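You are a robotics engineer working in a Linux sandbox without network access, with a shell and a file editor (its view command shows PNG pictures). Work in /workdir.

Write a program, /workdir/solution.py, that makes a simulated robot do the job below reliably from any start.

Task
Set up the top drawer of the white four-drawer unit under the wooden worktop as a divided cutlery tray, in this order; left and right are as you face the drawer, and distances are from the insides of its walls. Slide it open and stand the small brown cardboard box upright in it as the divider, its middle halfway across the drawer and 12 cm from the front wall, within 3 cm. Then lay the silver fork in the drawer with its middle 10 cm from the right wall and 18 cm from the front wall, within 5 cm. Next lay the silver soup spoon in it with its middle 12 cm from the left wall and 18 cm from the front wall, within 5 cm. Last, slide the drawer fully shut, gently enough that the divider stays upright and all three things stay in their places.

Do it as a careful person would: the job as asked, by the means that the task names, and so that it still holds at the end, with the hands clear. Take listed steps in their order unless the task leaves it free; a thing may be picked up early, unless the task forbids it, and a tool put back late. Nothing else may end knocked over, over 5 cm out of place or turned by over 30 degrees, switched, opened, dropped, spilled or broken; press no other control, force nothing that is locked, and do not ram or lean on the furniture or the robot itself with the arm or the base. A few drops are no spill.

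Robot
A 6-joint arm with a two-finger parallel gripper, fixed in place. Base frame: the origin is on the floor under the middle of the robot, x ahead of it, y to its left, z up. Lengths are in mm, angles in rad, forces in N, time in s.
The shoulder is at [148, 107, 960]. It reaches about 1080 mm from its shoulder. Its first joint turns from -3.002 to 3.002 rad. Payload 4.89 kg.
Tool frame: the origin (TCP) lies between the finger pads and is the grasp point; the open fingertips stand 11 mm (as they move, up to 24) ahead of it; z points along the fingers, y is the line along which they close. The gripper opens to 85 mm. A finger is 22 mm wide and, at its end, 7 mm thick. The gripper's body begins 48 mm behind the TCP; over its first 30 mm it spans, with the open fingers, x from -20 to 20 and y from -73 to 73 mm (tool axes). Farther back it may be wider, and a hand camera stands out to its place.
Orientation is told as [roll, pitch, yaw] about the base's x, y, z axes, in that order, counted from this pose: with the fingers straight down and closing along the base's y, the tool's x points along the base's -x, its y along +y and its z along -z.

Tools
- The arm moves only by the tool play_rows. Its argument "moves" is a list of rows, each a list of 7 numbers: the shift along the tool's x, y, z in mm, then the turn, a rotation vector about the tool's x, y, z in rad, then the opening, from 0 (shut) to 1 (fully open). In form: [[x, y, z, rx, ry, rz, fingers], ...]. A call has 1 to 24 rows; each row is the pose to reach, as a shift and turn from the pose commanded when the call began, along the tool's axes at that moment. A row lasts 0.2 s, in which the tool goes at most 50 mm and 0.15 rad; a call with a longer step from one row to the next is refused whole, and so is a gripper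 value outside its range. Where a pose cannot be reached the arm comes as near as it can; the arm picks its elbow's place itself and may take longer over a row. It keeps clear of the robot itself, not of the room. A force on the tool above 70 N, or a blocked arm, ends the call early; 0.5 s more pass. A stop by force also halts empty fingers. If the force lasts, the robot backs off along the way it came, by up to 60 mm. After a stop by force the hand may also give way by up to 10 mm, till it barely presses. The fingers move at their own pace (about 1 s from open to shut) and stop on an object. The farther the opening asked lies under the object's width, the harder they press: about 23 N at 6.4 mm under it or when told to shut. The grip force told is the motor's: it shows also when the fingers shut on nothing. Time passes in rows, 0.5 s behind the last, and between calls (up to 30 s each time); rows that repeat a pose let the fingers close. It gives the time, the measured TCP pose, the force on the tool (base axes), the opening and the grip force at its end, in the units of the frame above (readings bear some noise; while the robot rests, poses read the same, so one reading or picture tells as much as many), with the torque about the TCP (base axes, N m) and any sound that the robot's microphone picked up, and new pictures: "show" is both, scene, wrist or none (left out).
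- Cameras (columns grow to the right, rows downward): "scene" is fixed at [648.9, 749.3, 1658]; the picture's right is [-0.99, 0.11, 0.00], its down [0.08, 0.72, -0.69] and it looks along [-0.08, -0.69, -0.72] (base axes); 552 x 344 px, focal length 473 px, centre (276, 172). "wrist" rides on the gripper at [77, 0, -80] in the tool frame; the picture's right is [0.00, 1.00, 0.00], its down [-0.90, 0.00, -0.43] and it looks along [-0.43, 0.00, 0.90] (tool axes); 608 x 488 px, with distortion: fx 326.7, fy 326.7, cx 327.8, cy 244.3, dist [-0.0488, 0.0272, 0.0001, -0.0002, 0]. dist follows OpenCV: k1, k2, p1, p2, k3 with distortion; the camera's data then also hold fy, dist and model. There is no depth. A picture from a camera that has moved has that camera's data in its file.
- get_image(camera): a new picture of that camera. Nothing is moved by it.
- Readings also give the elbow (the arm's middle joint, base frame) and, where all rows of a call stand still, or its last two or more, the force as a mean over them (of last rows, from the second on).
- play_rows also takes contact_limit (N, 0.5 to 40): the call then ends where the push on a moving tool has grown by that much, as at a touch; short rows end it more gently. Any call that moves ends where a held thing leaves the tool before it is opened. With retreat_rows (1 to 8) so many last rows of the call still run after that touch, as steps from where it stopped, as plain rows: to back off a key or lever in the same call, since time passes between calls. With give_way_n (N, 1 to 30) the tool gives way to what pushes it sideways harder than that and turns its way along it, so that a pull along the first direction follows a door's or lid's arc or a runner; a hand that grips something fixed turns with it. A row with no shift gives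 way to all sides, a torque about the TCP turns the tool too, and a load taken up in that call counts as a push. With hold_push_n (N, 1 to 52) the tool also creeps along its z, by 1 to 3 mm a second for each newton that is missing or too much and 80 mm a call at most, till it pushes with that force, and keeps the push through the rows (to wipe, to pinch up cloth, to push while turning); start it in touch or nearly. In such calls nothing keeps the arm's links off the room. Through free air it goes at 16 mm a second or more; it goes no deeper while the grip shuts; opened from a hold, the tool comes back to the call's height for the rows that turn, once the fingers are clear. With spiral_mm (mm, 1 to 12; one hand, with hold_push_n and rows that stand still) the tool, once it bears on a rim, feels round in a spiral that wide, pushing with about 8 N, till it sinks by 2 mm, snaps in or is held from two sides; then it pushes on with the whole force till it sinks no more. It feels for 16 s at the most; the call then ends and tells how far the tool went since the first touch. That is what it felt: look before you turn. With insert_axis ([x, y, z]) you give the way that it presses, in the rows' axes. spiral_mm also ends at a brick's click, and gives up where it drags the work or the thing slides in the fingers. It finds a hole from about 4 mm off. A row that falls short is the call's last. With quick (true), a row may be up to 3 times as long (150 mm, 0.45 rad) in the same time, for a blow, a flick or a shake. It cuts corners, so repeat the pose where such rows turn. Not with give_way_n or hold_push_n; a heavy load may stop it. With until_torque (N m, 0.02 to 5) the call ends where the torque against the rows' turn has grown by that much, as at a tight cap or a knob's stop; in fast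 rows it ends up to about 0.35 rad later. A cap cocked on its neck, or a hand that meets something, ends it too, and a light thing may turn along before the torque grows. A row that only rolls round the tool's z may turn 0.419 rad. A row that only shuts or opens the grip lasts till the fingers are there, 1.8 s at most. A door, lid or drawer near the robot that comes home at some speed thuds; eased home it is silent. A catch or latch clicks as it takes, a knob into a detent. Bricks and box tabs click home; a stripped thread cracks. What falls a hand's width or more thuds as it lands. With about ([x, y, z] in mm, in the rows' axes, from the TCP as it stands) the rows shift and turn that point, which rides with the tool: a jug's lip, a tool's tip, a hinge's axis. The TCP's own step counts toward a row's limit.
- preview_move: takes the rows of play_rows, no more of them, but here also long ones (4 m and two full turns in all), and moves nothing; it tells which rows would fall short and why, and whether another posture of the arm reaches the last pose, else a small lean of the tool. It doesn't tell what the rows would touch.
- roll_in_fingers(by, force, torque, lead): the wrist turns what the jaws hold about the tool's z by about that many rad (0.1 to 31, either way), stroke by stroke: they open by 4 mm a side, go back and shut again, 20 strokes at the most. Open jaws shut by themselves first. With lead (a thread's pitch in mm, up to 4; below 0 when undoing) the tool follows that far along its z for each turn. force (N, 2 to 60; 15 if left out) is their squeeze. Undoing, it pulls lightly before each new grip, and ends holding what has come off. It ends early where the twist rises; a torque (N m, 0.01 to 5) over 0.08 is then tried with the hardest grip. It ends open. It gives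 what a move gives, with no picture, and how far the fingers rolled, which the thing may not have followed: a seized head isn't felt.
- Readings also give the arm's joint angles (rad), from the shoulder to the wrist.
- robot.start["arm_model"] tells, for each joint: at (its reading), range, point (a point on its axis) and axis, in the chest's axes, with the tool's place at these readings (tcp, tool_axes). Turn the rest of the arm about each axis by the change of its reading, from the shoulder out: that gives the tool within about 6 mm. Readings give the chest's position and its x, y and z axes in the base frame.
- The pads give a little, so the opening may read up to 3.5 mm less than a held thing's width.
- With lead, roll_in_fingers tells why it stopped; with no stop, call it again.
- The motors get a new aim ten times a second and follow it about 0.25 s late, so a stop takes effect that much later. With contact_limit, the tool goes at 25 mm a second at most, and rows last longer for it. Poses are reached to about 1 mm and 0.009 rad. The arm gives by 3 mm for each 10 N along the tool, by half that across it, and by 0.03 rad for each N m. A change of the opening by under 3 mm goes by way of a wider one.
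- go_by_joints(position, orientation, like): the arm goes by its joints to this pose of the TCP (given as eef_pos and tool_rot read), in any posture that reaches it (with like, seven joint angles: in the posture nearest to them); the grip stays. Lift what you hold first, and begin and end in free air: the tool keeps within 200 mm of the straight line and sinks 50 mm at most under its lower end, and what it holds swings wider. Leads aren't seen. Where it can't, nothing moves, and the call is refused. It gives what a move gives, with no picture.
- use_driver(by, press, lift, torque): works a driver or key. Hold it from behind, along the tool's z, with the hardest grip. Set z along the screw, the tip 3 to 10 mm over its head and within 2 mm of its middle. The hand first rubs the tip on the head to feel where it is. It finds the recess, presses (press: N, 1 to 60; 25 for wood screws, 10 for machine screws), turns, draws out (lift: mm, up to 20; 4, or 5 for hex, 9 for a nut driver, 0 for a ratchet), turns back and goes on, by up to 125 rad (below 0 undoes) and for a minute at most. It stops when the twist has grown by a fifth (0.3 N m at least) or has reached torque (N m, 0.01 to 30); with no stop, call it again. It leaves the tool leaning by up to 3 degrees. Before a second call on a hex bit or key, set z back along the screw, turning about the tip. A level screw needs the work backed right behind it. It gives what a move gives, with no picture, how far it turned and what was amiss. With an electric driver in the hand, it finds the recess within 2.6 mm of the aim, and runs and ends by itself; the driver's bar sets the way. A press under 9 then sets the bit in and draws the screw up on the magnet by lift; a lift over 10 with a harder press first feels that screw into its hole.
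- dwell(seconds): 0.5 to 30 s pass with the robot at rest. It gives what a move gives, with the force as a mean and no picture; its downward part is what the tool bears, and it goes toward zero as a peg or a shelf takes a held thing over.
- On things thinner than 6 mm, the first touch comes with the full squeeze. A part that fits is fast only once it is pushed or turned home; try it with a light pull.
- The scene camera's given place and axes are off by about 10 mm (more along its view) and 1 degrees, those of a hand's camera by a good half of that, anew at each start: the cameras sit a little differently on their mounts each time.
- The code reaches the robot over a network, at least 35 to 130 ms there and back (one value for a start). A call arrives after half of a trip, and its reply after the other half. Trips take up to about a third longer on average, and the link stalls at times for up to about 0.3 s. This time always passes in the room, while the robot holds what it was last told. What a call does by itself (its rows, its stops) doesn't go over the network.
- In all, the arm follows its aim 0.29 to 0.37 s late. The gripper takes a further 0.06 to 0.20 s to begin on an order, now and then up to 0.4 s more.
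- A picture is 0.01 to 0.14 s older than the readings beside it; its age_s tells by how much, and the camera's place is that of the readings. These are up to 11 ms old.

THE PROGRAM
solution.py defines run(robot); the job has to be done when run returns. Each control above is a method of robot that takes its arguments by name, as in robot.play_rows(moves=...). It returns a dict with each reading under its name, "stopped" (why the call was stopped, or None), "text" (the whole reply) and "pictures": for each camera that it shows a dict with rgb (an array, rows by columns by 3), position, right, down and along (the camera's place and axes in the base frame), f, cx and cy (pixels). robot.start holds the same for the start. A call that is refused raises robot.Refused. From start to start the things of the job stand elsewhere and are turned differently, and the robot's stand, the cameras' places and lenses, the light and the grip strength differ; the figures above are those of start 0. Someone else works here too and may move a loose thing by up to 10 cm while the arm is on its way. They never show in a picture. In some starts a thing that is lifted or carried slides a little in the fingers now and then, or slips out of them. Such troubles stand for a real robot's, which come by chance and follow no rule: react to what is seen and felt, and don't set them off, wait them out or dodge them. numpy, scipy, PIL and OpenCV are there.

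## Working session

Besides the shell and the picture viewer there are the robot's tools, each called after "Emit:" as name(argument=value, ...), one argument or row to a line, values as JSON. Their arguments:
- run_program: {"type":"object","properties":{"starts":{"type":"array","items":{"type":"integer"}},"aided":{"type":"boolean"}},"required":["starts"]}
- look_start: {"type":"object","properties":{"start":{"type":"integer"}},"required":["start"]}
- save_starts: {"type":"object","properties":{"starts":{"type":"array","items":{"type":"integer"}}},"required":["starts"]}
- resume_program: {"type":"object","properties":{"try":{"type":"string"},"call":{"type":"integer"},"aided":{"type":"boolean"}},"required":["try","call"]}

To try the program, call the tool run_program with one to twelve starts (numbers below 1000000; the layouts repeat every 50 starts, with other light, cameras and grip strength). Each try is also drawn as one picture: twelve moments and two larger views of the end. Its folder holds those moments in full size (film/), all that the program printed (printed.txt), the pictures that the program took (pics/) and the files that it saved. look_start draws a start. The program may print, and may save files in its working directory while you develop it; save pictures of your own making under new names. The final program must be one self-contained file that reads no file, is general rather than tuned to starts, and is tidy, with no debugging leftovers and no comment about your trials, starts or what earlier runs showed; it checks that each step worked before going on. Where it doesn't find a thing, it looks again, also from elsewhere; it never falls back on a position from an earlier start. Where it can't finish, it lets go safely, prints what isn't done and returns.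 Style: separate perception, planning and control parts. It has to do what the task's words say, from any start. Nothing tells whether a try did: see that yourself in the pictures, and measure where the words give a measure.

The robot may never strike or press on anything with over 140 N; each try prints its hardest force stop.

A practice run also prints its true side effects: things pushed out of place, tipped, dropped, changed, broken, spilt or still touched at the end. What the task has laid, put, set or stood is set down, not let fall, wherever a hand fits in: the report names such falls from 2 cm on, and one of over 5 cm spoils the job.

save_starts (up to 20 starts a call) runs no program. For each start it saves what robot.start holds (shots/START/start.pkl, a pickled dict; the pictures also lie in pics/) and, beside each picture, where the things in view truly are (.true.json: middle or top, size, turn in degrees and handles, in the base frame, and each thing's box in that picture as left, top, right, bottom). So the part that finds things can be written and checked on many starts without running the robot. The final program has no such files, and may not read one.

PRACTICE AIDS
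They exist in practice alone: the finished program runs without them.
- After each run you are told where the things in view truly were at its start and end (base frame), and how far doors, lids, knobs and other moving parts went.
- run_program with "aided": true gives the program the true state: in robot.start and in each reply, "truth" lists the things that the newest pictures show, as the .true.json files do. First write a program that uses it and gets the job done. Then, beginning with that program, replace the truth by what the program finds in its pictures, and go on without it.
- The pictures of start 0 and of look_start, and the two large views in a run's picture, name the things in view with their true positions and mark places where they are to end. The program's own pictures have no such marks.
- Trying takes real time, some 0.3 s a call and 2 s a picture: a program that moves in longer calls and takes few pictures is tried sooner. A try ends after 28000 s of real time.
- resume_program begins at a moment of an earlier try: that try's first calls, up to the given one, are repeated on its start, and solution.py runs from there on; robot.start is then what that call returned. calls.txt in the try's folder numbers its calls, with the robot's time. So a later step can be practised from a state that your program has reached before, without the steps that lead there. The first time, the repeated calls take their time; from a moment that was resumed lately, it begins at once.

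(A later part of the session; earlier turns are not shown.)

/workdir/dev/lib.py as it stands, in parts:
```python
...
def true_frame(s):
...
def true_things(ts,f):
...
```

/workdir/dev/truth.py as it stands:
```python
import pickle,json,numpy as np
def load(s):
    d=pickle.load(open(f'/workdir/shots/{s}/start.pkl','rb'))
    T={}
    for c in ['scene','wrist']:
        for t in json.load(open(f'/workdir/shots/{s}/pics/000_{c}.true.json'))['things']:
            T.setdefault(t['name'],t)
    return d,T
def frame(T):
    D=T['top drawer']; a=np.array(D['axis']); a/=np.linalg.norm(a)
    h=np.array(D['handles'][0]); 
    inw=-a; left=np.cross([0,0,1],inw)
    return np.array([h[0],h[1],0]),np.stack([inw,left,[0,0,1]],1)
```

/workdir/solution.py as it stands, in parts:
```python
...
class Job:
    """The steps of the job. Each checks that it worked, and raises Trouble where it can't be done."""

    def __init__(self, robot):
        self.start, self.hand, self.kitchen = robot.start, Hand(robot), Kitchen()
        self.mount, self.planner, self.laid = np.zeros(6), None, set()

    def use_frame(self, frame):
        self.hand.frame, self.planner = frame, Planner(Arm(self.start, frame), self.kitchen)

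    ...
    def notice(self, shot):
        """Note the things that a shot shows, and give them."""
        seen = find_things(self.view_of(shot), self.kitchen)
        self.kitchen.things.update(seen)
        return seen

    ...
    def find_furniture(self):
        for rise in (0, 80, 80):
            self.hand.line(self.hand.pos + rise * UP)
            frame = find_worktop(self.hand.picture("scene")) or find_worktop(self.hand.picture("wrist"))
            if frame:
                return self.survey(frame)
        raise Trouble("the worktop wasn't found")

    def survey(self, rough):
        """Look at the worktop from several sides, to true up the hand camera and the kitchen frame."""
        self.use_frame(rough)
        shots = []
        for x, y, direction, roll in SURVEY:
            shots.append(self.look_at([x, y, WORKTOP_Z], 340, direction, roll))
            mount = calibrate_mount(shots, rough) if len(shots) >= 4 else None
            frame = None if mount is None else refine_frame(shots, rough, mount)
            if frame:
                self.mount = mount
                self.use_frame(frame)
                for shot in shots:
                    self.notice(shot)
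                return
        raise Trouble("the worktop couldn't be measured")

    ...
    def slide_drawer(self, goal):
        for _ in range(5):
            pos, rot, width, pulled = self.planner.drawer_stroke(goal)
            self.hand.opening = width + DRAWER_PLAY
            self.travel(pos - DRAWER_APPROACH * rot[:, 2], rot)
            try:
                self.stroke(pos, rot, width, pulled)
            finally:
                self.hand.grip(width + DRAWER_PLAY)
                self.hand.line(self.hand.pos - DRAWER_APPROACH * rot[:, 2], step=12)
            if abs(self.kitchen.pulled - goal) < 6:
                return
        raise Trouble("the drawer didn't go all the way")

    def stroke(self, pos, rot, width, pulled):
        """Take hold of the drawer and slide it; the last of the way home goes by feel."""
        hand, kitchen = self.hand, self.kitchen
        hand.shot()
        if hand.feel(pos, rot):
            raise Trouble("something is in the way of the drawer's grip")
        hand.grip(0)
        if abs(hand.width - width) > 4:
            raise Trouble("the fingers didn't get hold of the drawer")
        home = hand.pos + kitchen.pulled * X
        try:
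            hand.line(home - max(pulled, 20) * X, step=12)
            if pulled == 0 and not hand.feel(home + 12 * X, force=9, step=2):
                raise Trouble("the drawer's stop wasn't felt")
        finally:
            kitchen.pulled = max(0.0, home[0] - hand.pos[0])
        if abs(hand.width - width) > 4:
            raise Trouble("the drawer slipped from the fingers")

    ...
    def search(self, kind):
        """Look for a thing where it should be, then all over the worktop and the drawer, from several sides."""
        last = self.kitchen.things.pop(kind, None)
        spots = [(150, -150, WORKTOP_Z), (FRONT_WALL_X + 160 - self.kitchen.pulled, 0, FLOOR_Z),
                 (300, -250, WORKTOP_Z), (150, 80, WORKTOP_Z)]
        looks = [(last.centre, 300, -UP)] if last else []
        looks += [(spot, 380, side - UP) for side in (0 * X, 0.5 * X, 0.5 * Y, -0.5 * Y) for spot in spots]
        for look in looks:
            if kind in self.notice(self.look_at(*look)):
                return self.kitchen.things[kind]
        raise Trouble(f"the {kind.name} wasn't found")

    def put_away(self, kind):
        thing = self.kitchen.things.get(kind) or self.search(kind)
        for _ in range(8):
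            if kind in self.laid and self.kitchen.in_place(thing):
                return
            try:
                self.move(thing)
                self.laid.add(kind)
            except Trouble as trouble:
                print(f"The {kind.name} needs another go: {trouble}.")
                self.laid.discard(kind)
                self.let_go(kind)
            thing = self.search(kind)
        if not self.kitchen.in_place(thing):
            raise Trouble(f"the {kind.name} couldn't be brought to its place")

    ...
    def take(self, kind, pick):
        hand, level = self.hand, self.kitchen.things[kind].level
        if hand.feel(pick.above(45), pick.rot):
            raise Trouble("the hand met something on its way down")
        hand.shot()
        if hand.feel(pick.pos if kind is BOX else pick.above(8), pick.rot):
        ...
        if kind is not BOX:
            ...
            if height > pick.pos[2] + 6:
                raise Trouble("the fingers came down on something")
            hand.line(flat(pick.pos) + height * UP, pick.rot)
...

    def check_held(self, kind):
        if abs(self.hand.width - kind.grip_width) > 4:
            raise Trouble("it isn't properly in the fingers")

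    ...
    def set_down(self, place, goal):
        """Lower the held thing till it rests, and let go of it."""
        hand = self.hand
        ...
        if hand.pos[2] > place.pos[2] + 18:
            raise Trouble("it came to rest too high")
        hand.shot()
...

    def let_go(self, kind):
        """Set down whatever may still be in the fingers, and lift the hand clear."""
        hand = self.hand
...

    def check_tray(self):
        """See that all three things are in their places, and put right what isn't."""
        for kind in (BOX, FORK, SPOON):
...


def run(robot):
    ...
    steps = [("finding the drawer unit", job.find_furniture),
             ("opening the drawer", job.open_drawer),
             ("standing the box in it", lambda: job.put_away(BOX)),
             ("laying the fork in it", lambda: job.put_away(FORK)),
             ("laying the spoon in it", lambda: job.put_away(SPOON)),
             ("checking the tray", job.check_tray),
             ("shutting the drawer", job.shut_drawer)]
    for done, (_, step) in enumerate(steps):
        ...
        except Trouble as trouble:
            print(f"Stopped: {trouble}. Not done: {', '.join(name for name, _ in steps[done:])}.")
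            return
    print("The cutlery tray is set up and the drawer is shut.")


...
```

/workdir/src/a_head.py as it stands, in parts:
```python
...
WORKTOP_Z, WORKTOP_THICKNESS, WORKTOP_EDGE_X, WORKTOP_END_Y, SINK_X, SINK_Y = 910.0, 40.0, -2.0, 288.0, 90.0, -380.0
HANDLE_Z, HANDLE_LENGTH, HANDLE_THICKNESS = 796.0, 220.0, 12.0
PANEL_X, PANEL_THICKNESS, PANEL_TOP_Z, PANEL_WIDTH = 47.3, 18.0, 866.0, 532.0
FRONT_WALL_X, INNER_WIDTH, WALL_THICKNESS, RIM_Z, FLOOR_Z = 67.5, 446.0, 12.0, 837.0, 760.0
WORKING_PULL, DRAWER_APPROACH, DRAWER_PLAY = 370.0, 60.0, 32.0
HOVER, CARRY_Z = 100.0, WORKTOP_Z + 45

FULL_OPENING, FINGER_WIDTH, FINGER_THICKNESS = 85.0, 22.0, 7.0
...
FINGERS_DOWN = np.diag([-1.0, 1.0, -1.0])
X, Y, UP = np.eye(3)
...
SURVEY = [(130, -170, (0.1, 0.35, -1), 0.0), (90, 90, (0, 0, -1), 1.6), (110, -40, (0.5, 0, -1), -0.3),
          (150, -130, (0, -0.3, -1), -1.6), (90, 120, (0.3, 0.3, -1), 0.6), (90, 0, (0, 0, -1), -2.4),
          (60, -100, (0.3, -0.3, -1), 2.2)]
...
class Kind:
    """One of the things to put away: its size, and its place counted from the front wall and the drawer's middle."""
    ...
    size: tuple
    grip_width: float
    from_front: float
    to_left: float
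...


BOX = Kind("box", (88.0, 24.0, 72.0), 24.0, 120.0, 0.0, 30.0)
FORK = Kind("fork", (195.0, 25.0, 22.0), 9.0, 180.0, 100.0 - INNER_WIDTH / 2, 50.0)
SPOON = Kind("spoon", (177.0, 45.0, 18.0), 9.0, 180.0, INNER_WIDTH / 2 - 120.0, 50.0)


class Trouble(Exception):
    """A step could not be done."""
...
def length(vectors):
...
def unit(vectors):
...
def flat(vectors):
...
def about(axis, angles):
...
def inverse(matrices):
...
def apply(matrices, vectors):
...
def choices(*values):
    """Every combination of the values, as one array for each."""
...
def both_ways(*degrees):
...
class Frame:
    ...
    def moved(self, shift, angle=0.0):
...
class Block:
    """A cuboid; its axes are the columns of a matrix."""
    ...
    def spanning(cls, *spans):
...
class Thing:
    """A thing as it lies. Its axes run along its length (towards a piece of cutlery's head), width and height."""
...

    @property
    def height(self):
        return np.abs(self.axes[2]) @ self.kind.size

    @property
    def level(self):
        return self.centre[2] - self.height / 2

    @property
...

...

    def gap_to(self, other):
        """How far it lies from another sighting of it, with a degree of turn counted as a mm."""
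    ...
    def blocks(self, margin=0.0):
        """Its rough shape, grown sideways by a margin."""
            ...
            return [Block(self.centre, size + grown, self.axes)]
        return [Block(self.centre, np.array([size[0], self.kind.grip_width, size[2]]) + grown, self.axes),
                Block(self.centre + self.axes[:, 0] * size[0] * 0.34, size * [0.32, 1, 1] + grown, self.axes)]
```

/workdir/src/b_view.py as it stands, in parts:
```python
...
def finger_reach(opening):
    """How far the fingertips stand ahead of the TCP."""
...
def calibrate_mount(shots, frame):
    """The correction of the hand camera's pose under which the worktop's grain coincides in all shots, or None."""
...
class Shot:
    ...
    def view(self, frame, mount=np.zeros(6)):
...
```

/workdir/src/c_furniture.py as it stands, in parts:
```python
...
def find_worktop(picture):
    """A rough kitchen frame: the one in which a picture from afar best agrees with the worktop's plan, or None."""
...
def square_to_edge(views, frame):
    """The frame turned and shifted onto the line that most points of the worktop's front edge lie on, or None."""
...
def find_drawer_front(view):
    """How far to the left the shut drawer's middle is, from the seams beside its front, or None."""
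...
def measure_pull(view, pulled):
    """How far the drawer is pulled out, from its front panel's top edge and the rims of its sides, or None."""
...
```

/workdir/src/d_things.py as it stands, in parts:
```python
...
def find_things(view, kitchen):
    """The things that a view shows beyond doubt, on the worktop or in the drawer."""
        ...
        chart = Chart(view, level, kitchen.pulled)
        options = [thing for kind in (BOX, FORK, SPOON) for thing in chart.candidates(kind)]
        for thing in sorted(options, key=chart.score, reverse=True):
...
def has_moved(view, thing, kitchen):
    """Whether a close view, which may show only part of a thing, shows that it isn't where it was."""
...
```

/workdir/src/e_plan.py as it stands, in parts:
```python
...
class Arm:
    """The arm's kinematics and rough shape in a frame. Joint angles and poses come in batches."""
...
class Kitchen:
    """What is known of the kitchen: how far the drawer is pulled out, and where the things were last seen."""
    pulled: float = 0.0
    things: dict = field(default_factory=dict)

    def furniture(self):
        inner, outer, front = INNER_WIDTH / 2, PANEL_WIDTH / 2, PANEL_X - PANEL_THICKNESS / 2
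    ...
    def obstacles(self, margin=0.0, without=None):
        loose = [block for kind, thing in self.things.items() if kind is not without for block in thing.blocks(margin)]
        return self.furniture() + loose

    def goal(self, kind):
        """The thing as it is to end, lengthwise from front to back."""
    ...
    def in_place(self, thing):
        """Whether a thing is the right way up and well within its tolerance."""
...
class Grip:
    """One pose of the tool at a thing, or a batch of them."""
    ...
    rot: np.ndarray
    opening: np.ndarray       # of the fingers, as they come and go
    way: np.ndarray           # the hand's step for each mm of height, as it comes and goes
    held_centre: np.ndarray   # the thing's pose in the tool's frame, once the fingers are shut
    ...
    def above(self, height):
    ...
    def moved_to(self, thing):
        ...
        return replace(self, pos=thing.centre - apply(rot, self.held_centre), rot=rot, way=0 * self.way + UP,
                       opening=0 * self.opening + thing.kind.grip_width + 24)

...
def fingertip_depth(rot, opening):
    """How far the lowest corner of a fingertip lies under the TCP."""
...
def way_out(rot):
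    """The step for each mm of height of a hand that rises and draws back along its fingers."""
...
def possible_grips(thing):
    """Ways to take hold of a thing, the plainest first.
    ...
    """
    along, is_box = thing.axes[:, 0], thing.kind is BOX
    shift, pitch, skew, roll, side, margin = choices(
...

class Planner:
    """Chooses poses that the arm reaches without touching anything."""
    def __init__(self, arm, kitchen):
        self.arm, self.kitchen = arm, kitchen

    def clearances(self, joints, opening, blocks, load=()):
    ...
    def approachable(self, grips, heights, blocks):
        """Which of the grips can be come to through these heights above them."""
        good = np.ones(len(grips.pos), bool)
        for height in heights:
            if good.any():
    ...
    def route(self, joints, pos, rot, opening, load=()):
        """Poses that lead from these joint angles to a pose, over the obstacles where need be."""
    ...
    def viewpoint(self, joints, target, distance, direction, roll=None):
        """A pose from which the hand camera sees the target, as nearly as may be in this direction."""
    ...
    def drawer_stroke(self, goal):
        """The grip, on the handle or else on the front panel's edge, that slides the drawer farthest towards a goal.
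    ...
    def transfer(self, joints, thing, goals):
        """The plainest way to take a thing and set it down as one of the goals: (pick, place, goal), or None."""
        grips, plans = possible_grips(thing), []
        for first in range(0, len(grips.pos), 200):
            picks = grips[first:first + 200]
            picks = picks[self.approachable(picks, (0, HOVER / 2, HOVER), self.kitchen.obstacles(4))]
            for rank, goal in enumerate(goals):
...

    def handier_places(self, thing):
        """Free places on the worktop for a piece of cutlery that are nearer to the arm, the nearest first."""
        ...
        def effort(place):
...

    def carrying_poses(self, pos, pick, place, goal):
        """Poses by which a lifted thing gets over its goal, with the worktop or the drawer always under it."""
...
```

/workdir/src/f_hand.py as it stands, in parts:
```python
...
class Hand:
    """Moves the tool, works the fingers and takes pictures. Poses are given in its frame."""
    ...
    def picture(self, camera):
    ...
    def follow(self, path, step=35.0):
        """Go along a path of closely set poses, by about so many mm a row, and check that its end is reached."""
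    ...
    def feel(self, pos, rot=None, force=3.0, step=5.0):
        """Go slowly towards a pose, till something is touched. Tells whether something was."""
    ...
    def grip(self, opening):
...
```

```bash
cd /workdir && grep -hE " w -?[01]\.[0-9]+ " runs/01[01]_*/log.txt | sed -E 's/.* (w [-0-9.]+ ff [0-9.]+).*/\1/' | sort | uniq -c | head; python - <<'E'
s=open('src/a_head.py').read()
s=s.replace('''SPOON = Kind("spoon", (177.0, 45.0, 18.0), 9.0, 180.0, INNER_WIDTH / 2 - 120.0, 50.0)
''','''SPOON = Kind("spoon", (177.0, 45.0, 18.0), 9.0, 180.0, INNER_WIDTH / 2 - 120.0, 50.0)
KINDS = (BOX, FORK, SPOON)
''')
s=s.replace('''    def gap_to(self, other):''','''    @property
    def width(self):
        """How wide it is between the fingers."""
        if self.kind is BOX:
            return np.abs(np.cross(UP, self.lengthwise) @ self.axes) @ self.kind.size
        return NECK_WIDTH

    def gap_to(self, other):''')
s=s.replace("    grip_width: float\n","").replace("72.0), 24.0, 120.0","72.0), 120.0").replace("22.0), 9.0, 180.0","22.0), 180.0").replace("18.0), 9.0, 180.0","18.0), 180.0")
s=s.replace("KINDS = (BOX, FORK, SPOON)\n","KINDS, NECK_WIDTH = (BOX, FORK, SPOON), 9.0\n").replace("self.kind.grip_width","NECK_WIDTH")
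open('src/a_head.py','w').write(s)

s=open('src/d_things.py').read()
s=s.replace("for kind in (BOX, FORK, SPOON) for thing","for kind in KINDS for thing")
open('src/d_things.py','w').write(s)

s=open('src/e_plan.py').read()
s=s.replace('''    things: dict = field(default_factory=dict)
''','''    things: dict = field(default_factory=dict)
    surveyed: bool = False
''')
s=s.replace('''        loose = [block for kind, thing in self.things.items() if kind is not without for block in thing.blocks(margin)]
''','''        loose = [block for kind, thing in self.things.items() if kind is not without for block in thing.blocks(margin)]
        if not self.surveyed:
            loose.append(Block.spanning((WORKTOP_EDGE_X, 650), (-1500, 400), (WORKTOP_Z, WORKTOP_Z + max(BOX.size))))
''')
s=s.replace('''    opening: np.ndarray       # of the fingers, as they come and go
''','''    width: np.ndarray         # of the thing between the fingers
    opening: np.ndarray       # of the fingers, as they come and go
''')
s=s.replace("opening=0 * self.opening + thing.kind.grip_width + 24)","opening=np.minimum(self.width + 24, FULL_OPENING))")
i=s.index("    along, is_box = thing.axes"); j=s.index("class Planner")
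s=s[:i]+'''    along, width, is_box = thing.lengthwise, thing.width, thing.kind is BOX
    shift, pitch, skew, roll, side, margin, depth = choices(
        (0, 16, -16), both_ways(10, 20, 30, 38, 44, 49), both_ways(15) if is_box else both_ways(12, 24, 36, 48, 60),
        both_ways(10, 20, 30) if is_box else [0], (0, np.pi), (17, 8), (26, 17) if is_box else [0])
    in_line = about(UP, thing.bearing + side) @ FINGERS_DOWN @ about(Y, pitch)
    mismatch = about(UP, skew) @ about(along, roll)
    pivot, rot = flat(thing.centre) + np.outer(shift, along) + thing.level * UP, mismatch @ in_line
    if is_box:
        pivot[:, 2] += np.maximum(thing.height - depth, fingertip_depth(rot, width) + 3)
        reach = np.zeros_like(pivot)
    else:
        pad = np.outer(np.sin(2 * pitch), -X) * FINGER_WIDTH / 2 + finger_reach(0) * UP
        reach = flat(apply(in_line, pad)) - np.outer(fingertip_depth(in_line, 0), UP)
    opening = (width + 2 * margin + FINGER_WIDTH * np.abs(np.sin(skew)) + 40 * np.abs(np.sin(roll))) / np.cos(skew)
    cost = np.degrees(np.abs(pitch) + 1.5 * np.abs(skew) + 1.3 * np.abs(roll)) + np.abs(shift) - 3 * margin - depth
    return Grip(pivot - apply(mismatch, reach), rot, np.full(len(rot), width), np.minimum(opening, FULL_OPENING),
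                way_out(rot), apply(inverse(in_line), thing.centre - pivot + reach), inverse(in_line) @ thing.axes,
                cost)[np.argsort(cost)]


'''+s[j:]
s=s.replace('''        self.arm, self.kitchen = arm, kitchen
''','''        self.arm, self.kitchen, self.failed_grips = arm, kitchen, []
''')
s=s.replace("        good = np.ones(len(grips.pos), bool)\n","        good = grips.rot[:, 2, 2] < -np.cos(STEEPEST_LEAN)\n")
s=s.replace('''        grips, plans = possible_grips(thing), []
''','''        grips, plans = possible_grips(thing), []
        for failed in self.failed_grips:
            grips = grips[(length(grips.pos - failed.pos) > 25) | (length(grips.rot - failed.rot).max(1) > 0.15)]
''')
i=s.index("    def handier_places"); j=s.index("    def carrying_poses")
s=s[:i]+'''    def effort(self, thing):
        """How hard a thing is to get at: far from the arm, or lying crosswise to it."""
        out = flat(thing.centre - self.arm.shoulder)
        return length(out) - 100 * abs(unit(out) @ thing.lengthwise)

    def free_places(self, kind, poses):
        """Free places on the worktop for a thing in one of these rest poses, the handiest first."""
        others = [block for other in self.kitchen.things.values() if other.kind is not kind for block in other.blocks()]
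        places = []
        for pose, x, y, angle in product(poses, range(80, 200, 25), range(-280, 160, 40), np.arange(12) * np.pi / 6):
            place = Thing(kind, np.array([x, y, WORKTOP_Z + np.abs(pose[2]) @ kind.size / 2]), about(UP, angle) @ pose)
            line = place.centre + np.outer(np.linspace(-0.5, 0.5, 9), place.lengthwise) * kind.size[0]
            if line[:, 0].min() > WORKTOP_EDGE_X + 45 and line[:, 1].min() > SINK_Y + 45 \\
                    and all(block.distance(line).min() > 45 + place.width / 2 for block in others):
                places.append(place)
        return sorted((place for place in places if self.effort(place) > 350), key=self.effort)

    def stages(self, thing):
        """Lists of poses to bring a thing into, from its place in the drawer to mere steps on the way there.

        A box that lies flat is first set on its end, and from there upright.
        """
        kind, goal, pose = thing.kind, self.kitchen.goal(thing.kind), about(UP, -thing.bearing) @ thing.axes
        yield [goal, replace(goal, axes=about(UP, np.pi))]
        if abs(pose[2, 1]) > 0.5:
            yield self.free_places(kind, about(Y, [np.pi / 2, -np.pi / 2]))[:32]
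        elif abs(pose[2, 0]) > 0.5:
            yield self.free_places(kind, [np.eye(3)])[:16]
        yield [place for place in self.free_places(kind, [pose])
               if thing.level < PANEL_TOP_Z or self.effort(place) < self.effort(thing) - 20][:16]

    def next_move(self, joints, thing):
        """How to bring a thing to its place, or else a step nearer to that: (pick, place, goal)."""
        for goals in self.stages(thing):
            plan = self.transfer(joints, thing, goals)
            if plan:
                return plan
        self.failed_grips.clear()
        raise Trouble("there is no way to take hold of it")

'''+s[j:]
open('src/e_plan.py','w').write(s)
s=open('src/a_head.py').read()
s=s.replace("HOVER, CARRY_Z = 100.0, WORKTOP_Z + 45\n","HOVER, CARRY_Z, STEEPEST_LEAN = 100.0, WORKTOP_Z + 45, np.radians(55)\n")
open('src/a_head.py','w').write(s)
E
cat > src/g_job.py <<'E'
# ----------------------------------------------------------------------------------------------------------------
# Control: the job
# ----------------------------------------------------------------------------------------------------------------

class Job:
    """The steps of the job. Each checks that it worked, and raises Trouble where it can't be done."""

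    def __init__(self, robot):
        self.start, self.hand, self.kitchen = robot.start, Hand(robot), Kitchen()
        self.mount, self.planner, self.laid = np.zeros(6), None, set()

    def use_frame(self, frame):
        self.hand.frame, self.planner = frame, Planner(Arm(self.start, frame), self.kitchen)

    def travel(self, pos, rot, load=()):
        path = self.planner.route(self.hand.joints, pos, rot, max(self.hand.width, self.hand.opening), load)
        self.hand.follow(path, 22.0 if load else 35.0)

    def face(self, target, distance, direction, roll=None):
        self.hand.opening = FULL_OPENING
        self.travel(*self.planner.viewpoint(self.hand.joints, np.array(target), distance, np.array(direction), roll))

    def shots_from(self, looks):
        """A shot for each of these looks in turn; those that the arm can't take up are passed over."""
        for look in looks:
            try:
                self.face(*look)
            except Trouble:
                continue
            yield self.hand.shot()

    def view_of(self, shot):
        return shot.view(self.hand.frame, self.mount)

    def notice(self, shot):
        """Note the things that a shot shows, and give them."""
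        seen = find_things(self.view_of(shot), self.kitchen)
        self.kitchen.things.update(seen)
        return seen

    # Looking round

    def look_round(self):
        self.use_frame(self.find_furniture())
        shots = self.survey()
        self.find_drawer()
        for shot in shots:
            self.notice(shot)
        for kind in KINDS:
            if kind not in self.kitchen.things:
                self.search(kind)
        self.kitchen.surveyed = True

    def find_furniture(self):
        for rise in (0, 80, 80):
            self.hand.line(self.hand.pos + rise * UP)
            frame = find_worktop(self.hand.picture("scene")) or find_worktop(self.hand.picture("wrist"))
            if frame:
                return frame
        raise Trouble("the worktop wasn't found")

    def survey(self):
        """Look at the worktop from several sides, to true up the hand camera and the frame. Gives the shots."""
        shots, rough = [], self.hand.frame
        for shot in self.shots_from(([x, y, WORKTOP_Z], 340, *aim) for x, y, *aim in SURVEY):
            shots.append(shot)
            mount = calibrate_mount(shots, rough) if len(shots) >= 4 else None
            frame = None if mount is None else square_to_edge([each.view(rough, mount) for each in shots], rough)
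            if frame:
                self.mount = mount
                self.use_frame(frame)
                return shots
        raise Trouble("the worktop couldn't be measured")

    def find_drawer(self):
        for shot in self.shots_from((HANDLE_Z * UP, distance, X - slope * UP)
                                    for distance, slope in ((280, 0.45), (350, 0.6), (330, 0.3), (420, 0.8))):
            middle = find_drawer_front(self.view_of(shot))
            if middle is not None:
                return self.use_frame(self.hand.frame.moved(middle * Y))
        raise Trouble("the drawer wasn't found")

    def search(self, kind, attempt=0):
        """Look for a thing where it should be, then all over the worktop and the drawer, from several sides."""
        last = self.kitchen.things.get(kind)
        sides = np.roll([0 * X, 0.5 * X, 0.5 * Y, -0.5 * Y], -attempt, axis=0)
        spots = [(150, -190, WORKTOP_Z), (300, -250, WORKTOP_Z), (150, 80, WORKTOP_Z)]
        if self.kitchen.pulled:
            spots.insert(0, (FRONT_WALL_X + 160 - self.kitchen.pulled, 0, FLOOR_Z))
        looks = []
        for side in sides:
            looks += [(last.centre, 280, side - UP)] if last else []
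            looks += [(spot, 360, side - UP) for spot in spots]
        for shot in self.shots_from(looks):
            if kind in self.notice(shot):
                return self.kitchen.things[kind]
        raise Trouble(f"the {kind.name} wasn't found")

    # The drawer

    def open_drawer(self):
        for _ in range(2):
            self.slide_drawer(WORKING_PULL)
            self.look_into_drawer()
            if abs(self.kitchen.pulled - WORKING_PULL) < 12:
                return
        raise Trouble("the drawer didn't stay open")

    def shut_drawer(self):
        self.look_into_drawer()
        self.slide_drawer(0.0)
        self.face(HANDLE_Z * UP, 280, X - 0.45 * UP)

    def look_into_drawer(self):
        middle = [FRONT_WALL_X - 60 - self.kitchen.pulled / 2, 0, FLOOR_Z]
        for shot in self.shots_from((middle, distance, slope * X - UP, roll) for distance, slope, roll in
                                    ((450, 0.1, None), (500, 0.0, 1.6), (500, 0.3, -1.6), (520, 0.3, 0.0))):
            pulled = measure_pull(self.view_of(shot), self.kitchen.pulled)
            if pulled is not None:
                self.kitchen.pulled = pulled
                return
        raise Trouble("the open drawer wasn't seen")

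    def slide_drawer(self, goal):
        for _ in range(5):
            pos, rot, width, pulled = self.planner.drawer_stroke(goal)
            self.hand.opening = width + DRAWER_PLAY
            self.travel(pos - DRAWER_APPROACH * rot[:, 2], rot)
            try:
                self.stroke(pos, rot, width, pulled)
            finally:
                self.hand.grip(width + DRAWER_PLAY)
                self.hand.line(self.hand.pos - DRAWER_APPROACH * rot[:, 2], step=12)
            if abs(self.kitchen.pulled - goal) < 8:
                return
        raise Trouble("the drawer didn't go all the way")

    def stroke(self, pos, rot, width, pulled):
        """Take hold of the drawer and slide it; the last of the way home goes by feel."""
        hand, kitchen = self.hand, self.kitchen
        if hand.feel(pos, rot):
            raise Trouble("something is in the way of the drawer's grip")
        hand.grip(0)
        if abs(hand.width - width) > 4:
            raise Trouble("the fingers didn't get hold of the drawer")
        home = hand.pos + kitchen.pulled * X
        try:
            hand.line(home - max(pulled, 20) * X, step=12)
            if pulled == 0 and not hand.feel(home + 15 * X, force=9, step=2):
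                raise Trouble("the drawer's stop wasn't felt")
        finally:
            kitchen.slide_to(max(0.0, home[0] - hand.pos[0]))
        if abs(hand.width - width) > 4:
            raise Trouble("the drawer slipped from the fingers")

    # The things

    def put_away(self, kind):
        """Move a thing, and look where it went, till it has been set down in its place."""
        thing, wary, setbacks = self.kitchen.things[kind], True, 0
        for _ in range(14):
            if kind in self.laid and self.kitchen.in_place(thing):
                return
            try:
                self.move(thing, wary)
                self.laid.add(kind)
            except Trouble as trouble:
                print(f"The {kind.name} needs another go: {trouble}.")
                self.laid.discard(kind)
                self.let_go()
                setbacks += 1
            before, thing = thing, self.search(kind, max(setbacks - 1, 0))
            wary = thing.gap_to(before) > 8
            if wary:
                self.planner.failed_grips.clear()
        raise Trouble(f"the {kind.name} couldn't be brought to its place")

    def move(self, thing, wary):
        pick, place, goal = self.planner.next_move(self.hand.joints, thing)
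        self.planner.failed_grips.append(pick)
        self.hand.opening = pick.opening
        self.travel(pick.above(HOVER), pick.rot)
        self.take(thing, pick, wary)
        self.carry(pick, place, goal)
        self.set_down(place, goal)

    def take(self, thing, pick, wary):
        """Come down on a thing and lift it. If wary, see before and after coming down that it is still there."""
        hand = self.hand
        for height in (HOVER, 0 if thing.kind is BOX else 8):
            if hand.feel(pick.above(height), pick.rot):
                raise Trouble("the hand met something on its way down")
            if wary and has_moved(self.view_of(hand.shot()), thing, self.kitchen):
                raise Trouble("it is no longer where it was")
        if thing.kind is not BOX:
            growth = fingertip_depth(pick.rot, 0) - fingertip_depth(pick.rot, pick.opening)
            hand.feel(pick.pos - (growth + 6) * UP, pick.rot, force=2.5, step=2)
            height = hand.pos[2] + growth + 1
            if height > pick.pos[2] + 6:
                raise Trouble("the fingers came down on something")
            hand.line(flat(pick.pos) + height * UP, pick.rot)
        hand.grip(0)
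        self.check_held(pick)
        hand.line(pick.above(CARRY_Z - thing.level), step=10)
        self.check_held(pick)

    def check_held(self, grip):
        """Check the fingers' opening. Cutlery may also be held by the flat of its neck, which is thin."""
        if not (1.0 if grip.width == NECK_WIDTH else grip.width - 5) < self.hand.width < grip.width + 5:
            raise Trouble("it isn't properly in the fingers")

    def carry(self, pick, place, goal):
        load, last_seen = pick.load(goal.kind), self.kitchen.things.pop(goal.kind)
        try:
            for pos, rot in self.planner.carrying_poses(self.hand.pos, pick, place, goal):
                self.travel(pos, rot, load)
                self.check_held(pick)
        finally:
            self.kitchen.things[goal.kind] = last_seen

    def set_down(self, place, goal):
        """Lower the held thing till it rests, and let go of it."""
        hand, self.kitchen.things[goal.kind] = self.hand, goal
        if not hand.feel(place.above(10), place.rot):
            hand.feel(place.pos - 12 * UP, place.rot, force=2.5, step=2)
        self.check_held(place)
        if hand.pos[2] > place.pos[2] + 4:
            hand.feel(place.pos - 12 * UP, place.rot, force=7, step=2)
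        if hand.pos[2] > place.pos[2] + 18:
            raise Trouble("it came to rest too high")
        hand.grip(place.opening)
        hand.line(place.above(HOVER), step=15)

    def let_go(self):
        """Set down whatever may still be in the fingers, and lift the hand clear."""
        hand = self.hand
        if hand.opening == 0 and hand.width > 0.6:
            hand.feel(flat(hand.pos) + FLOOR_Z * UP, force=4)
        if hand.opening == 0:
            hand.grip(min(hand.width + 24, FULL_OPENING))
        if hand.pos[2] < CARRY_Z + 60:
            hand.feel(hand.pos + 60 * way_out(hand.rot), force=8)

    def check_tray(self):
        """See that all three things are in their places, and put right what isn't."""
        for _ in range(3):
            astray = [kind for kind in KINDS if not self.kitchen.in_place(self.search(kind))]
            if not astray:
                return
            for kind in astray:
                self.put_away(kind)
        raise Trouble("the things don't stay in their places")


def run(robot):
    job = Job(robot)
    steps = [("finding the drawer and the things", job.look_round),
             ("opening the drawer", job.open_drawer),
             ("standing the box in it", lambda: job.put_away(BOX)),
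             ("laying the fork in it", lambda: job.put_away(FORK)),
             ("laying the spoon in it", lambda: job.put_away(SPOON)),
             ("checking the tray", job.check_tray),
             ("shutting the drawer", job.shut_drawer)]
    for done, (_, step) in enumerate(steps):
        try:
            step()
        except Trouble as trouble:
            print(f"Stopped: {trouble}. Not done: {', '.join(name for name, _ in steps[done:])}.")
            return
    print("The cutlery tray is set up and the drawer is shut.")
E
python - <<'E'
s=open('/workdir/src/e_plan.py').read()
s=s.replace('''    def goal(self, kind):''','''    def slide_to(self, pulled):
        """Note that the drawer has slid, with what is in it."""
        for thing in self.things.values():
            if thing.level < PANEL_TOP_Z:
                thing.centre = thing.centre + (self.pulled - pulled) * X
        self.pulled = pulled

    def goal(self, kind):''')
open('/workdir/src/e_plan.py','w').write(s)
E
cd dev && cat > p2.py <<'E'
from lib import *
def desc(g,t):
    y=g.rot[:,1]; return f"l{np.degrees(np.arccos(-g.rot[2,2])):.0f}r{np.degrees(np.arcsin(abs(y[2]))):.0f}s{np.degrees(np.arcsin(abs(unit(flat(y))@t.lengthwise))):.0f}"
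rs=np.random.RandomState(int(sys.argv[1]))
for s in map(int,sys.argv[2:]):
    d,T=truth.load(s); f=true_frame(s); out=[]; t0=time.time()
    for where in ('drawer','drawer','top'):
        K=Kitchen(370.,true_things(T.values(),f),True); P=Planner(Arm(d,f),K)
        c=np.array([rs.uniform(-200,-80),rs.uniform(-90,90),772]) if where=='drawer' else flat(K.things[BOX].centre)+922*UP
        K.things[BOX]=Thing(BOX,c,about(UP,rs.choice([0,np.pi/2,rs.uniform(0,7)]))@about(X,rs.choice([1,-1])*np.pi/2)); o=f'{where}{c[:2].round()}{np.degrees(K.things[BOX].bearing):.0f}:'
        for n in range(6):
            t=K.things[BOX]
            try: r=P.next_move(P.arm.rest,t)
            except Trouble: o+=' FAIL'; break
            K.things[BOX]=r[2]; o+=f' {desc(r[0],t)}>h{r[2].height:.0f}'+'D'*bool(r[2].level<800)
            if K.in_place(r[2]): break
        out.append(o)
    print(s,' | '.join(out),f'{time.time()-t0:.0f}s',flush=True)
E
export OMP_NUM_THREADS=1 OPENBLAS_NUM_THREADS=1; (timeout 500 python p2.py 0 0 8 16 36 > ../view/o1.txt 2>&1 & timeout 500 python p2.py 1 5 12 27 47 > ../view/o2.txt 2>&1; wait); cat ../view/o1.txt ../view/o2.txt
```

```text
      1 w 0.0 ff 12.6
      1 w 0.0 ff 14.4
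      1 w 0.0 ff 18.1
      1 w 0.0 ff 18.9
      1 w 0.0 ff 19.4
      1 w 0.0 ff 19.6
      1 w 0.0 ff 19.7
      1 w 0.0 ff 30.3
      1 w 0.0 ff 30.4
      1 w 0.0 ff 30.6
0 drawer[-134.   39.]90: l38r0s0>h88 l49r0s0>h72D | drawer[-122.  -11.]0: l0r0s0>h24 l38r0s0>h88 l52r20s15>h72D | top[  99. -103.]154: l38r0s0>h88 l49r0s0>h72D 18s
8 drawer[-137.   12.]90: l38r0s0>h88 FAIL | drawer[-190.  -86.]-26: l38r0s0>h88 FAIL | top[ 95. -71.]-11: l38r0s0>h88 l38r0s0>h72 l22r10s0>h72D 16s
16 drawer[-104.   -7.]-47: l10r0s0>h24 l38r0s0>h88 FAIL | drawer[-123.  -64.]19: l10r0s0>h24 l38r0s0>h88 l49r0s0>h72D | top[ 186. -179.]-170: l38r0s0>h88 l49r0s0>h72D 18s
36 drawer[-112.  -51.]0: l0r0s0>h24 l38r0s0>h88 FAIL | drawer[-182.  -50.]0: l38r0s0>h88 l49r0s0>h72D | top[ 90. -60.]0: l38r0s0>h88 FAIL 28s
5 drawer[-150.   40.]90: l38r0s0>h88 l38r0s0>h72 l0r0s0>h72D | drawer[-172.  -19.]0: l38r0s0>h88 l38r0s0>h72 l0r0s0>h72D | top[ 108. -170.]0: l38r0s0>h88 FAIL 21s
12 drawer[-162.    4.]0: l38r0s0>h88 FAIL | drawer[-136.   75.]90: l38r0s0>h88 l38r0s0>h72 l20r0s0>h72D | top[107. -71.]17: l38r0s0>h88 l38r0s0>h72 l20r0s0>h72D 18s
27 drawer[-114.   54.]90: l38r0s0>h88 l49r0s0>h72D | drawer[-96.  59.]-27: l0r0s0>h24 l38r0s0>h88 l47r30s15>h72 l0r0s0>h72D | top[  78. -181.]-91: l38r0s0>h88 l47r30s15>h72 l0r0s0>h72D 29s
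47 drawer[-151.  -54.]0: l38r0s0>h88 FAIL | drawer[-100.  -87.]0: l0r0s0>h24 l38r0s0>h88 l49r0s0>h72D | top[  98. -122.]120: l38r0s0>h88 l49r0s0>h72D 23s
```

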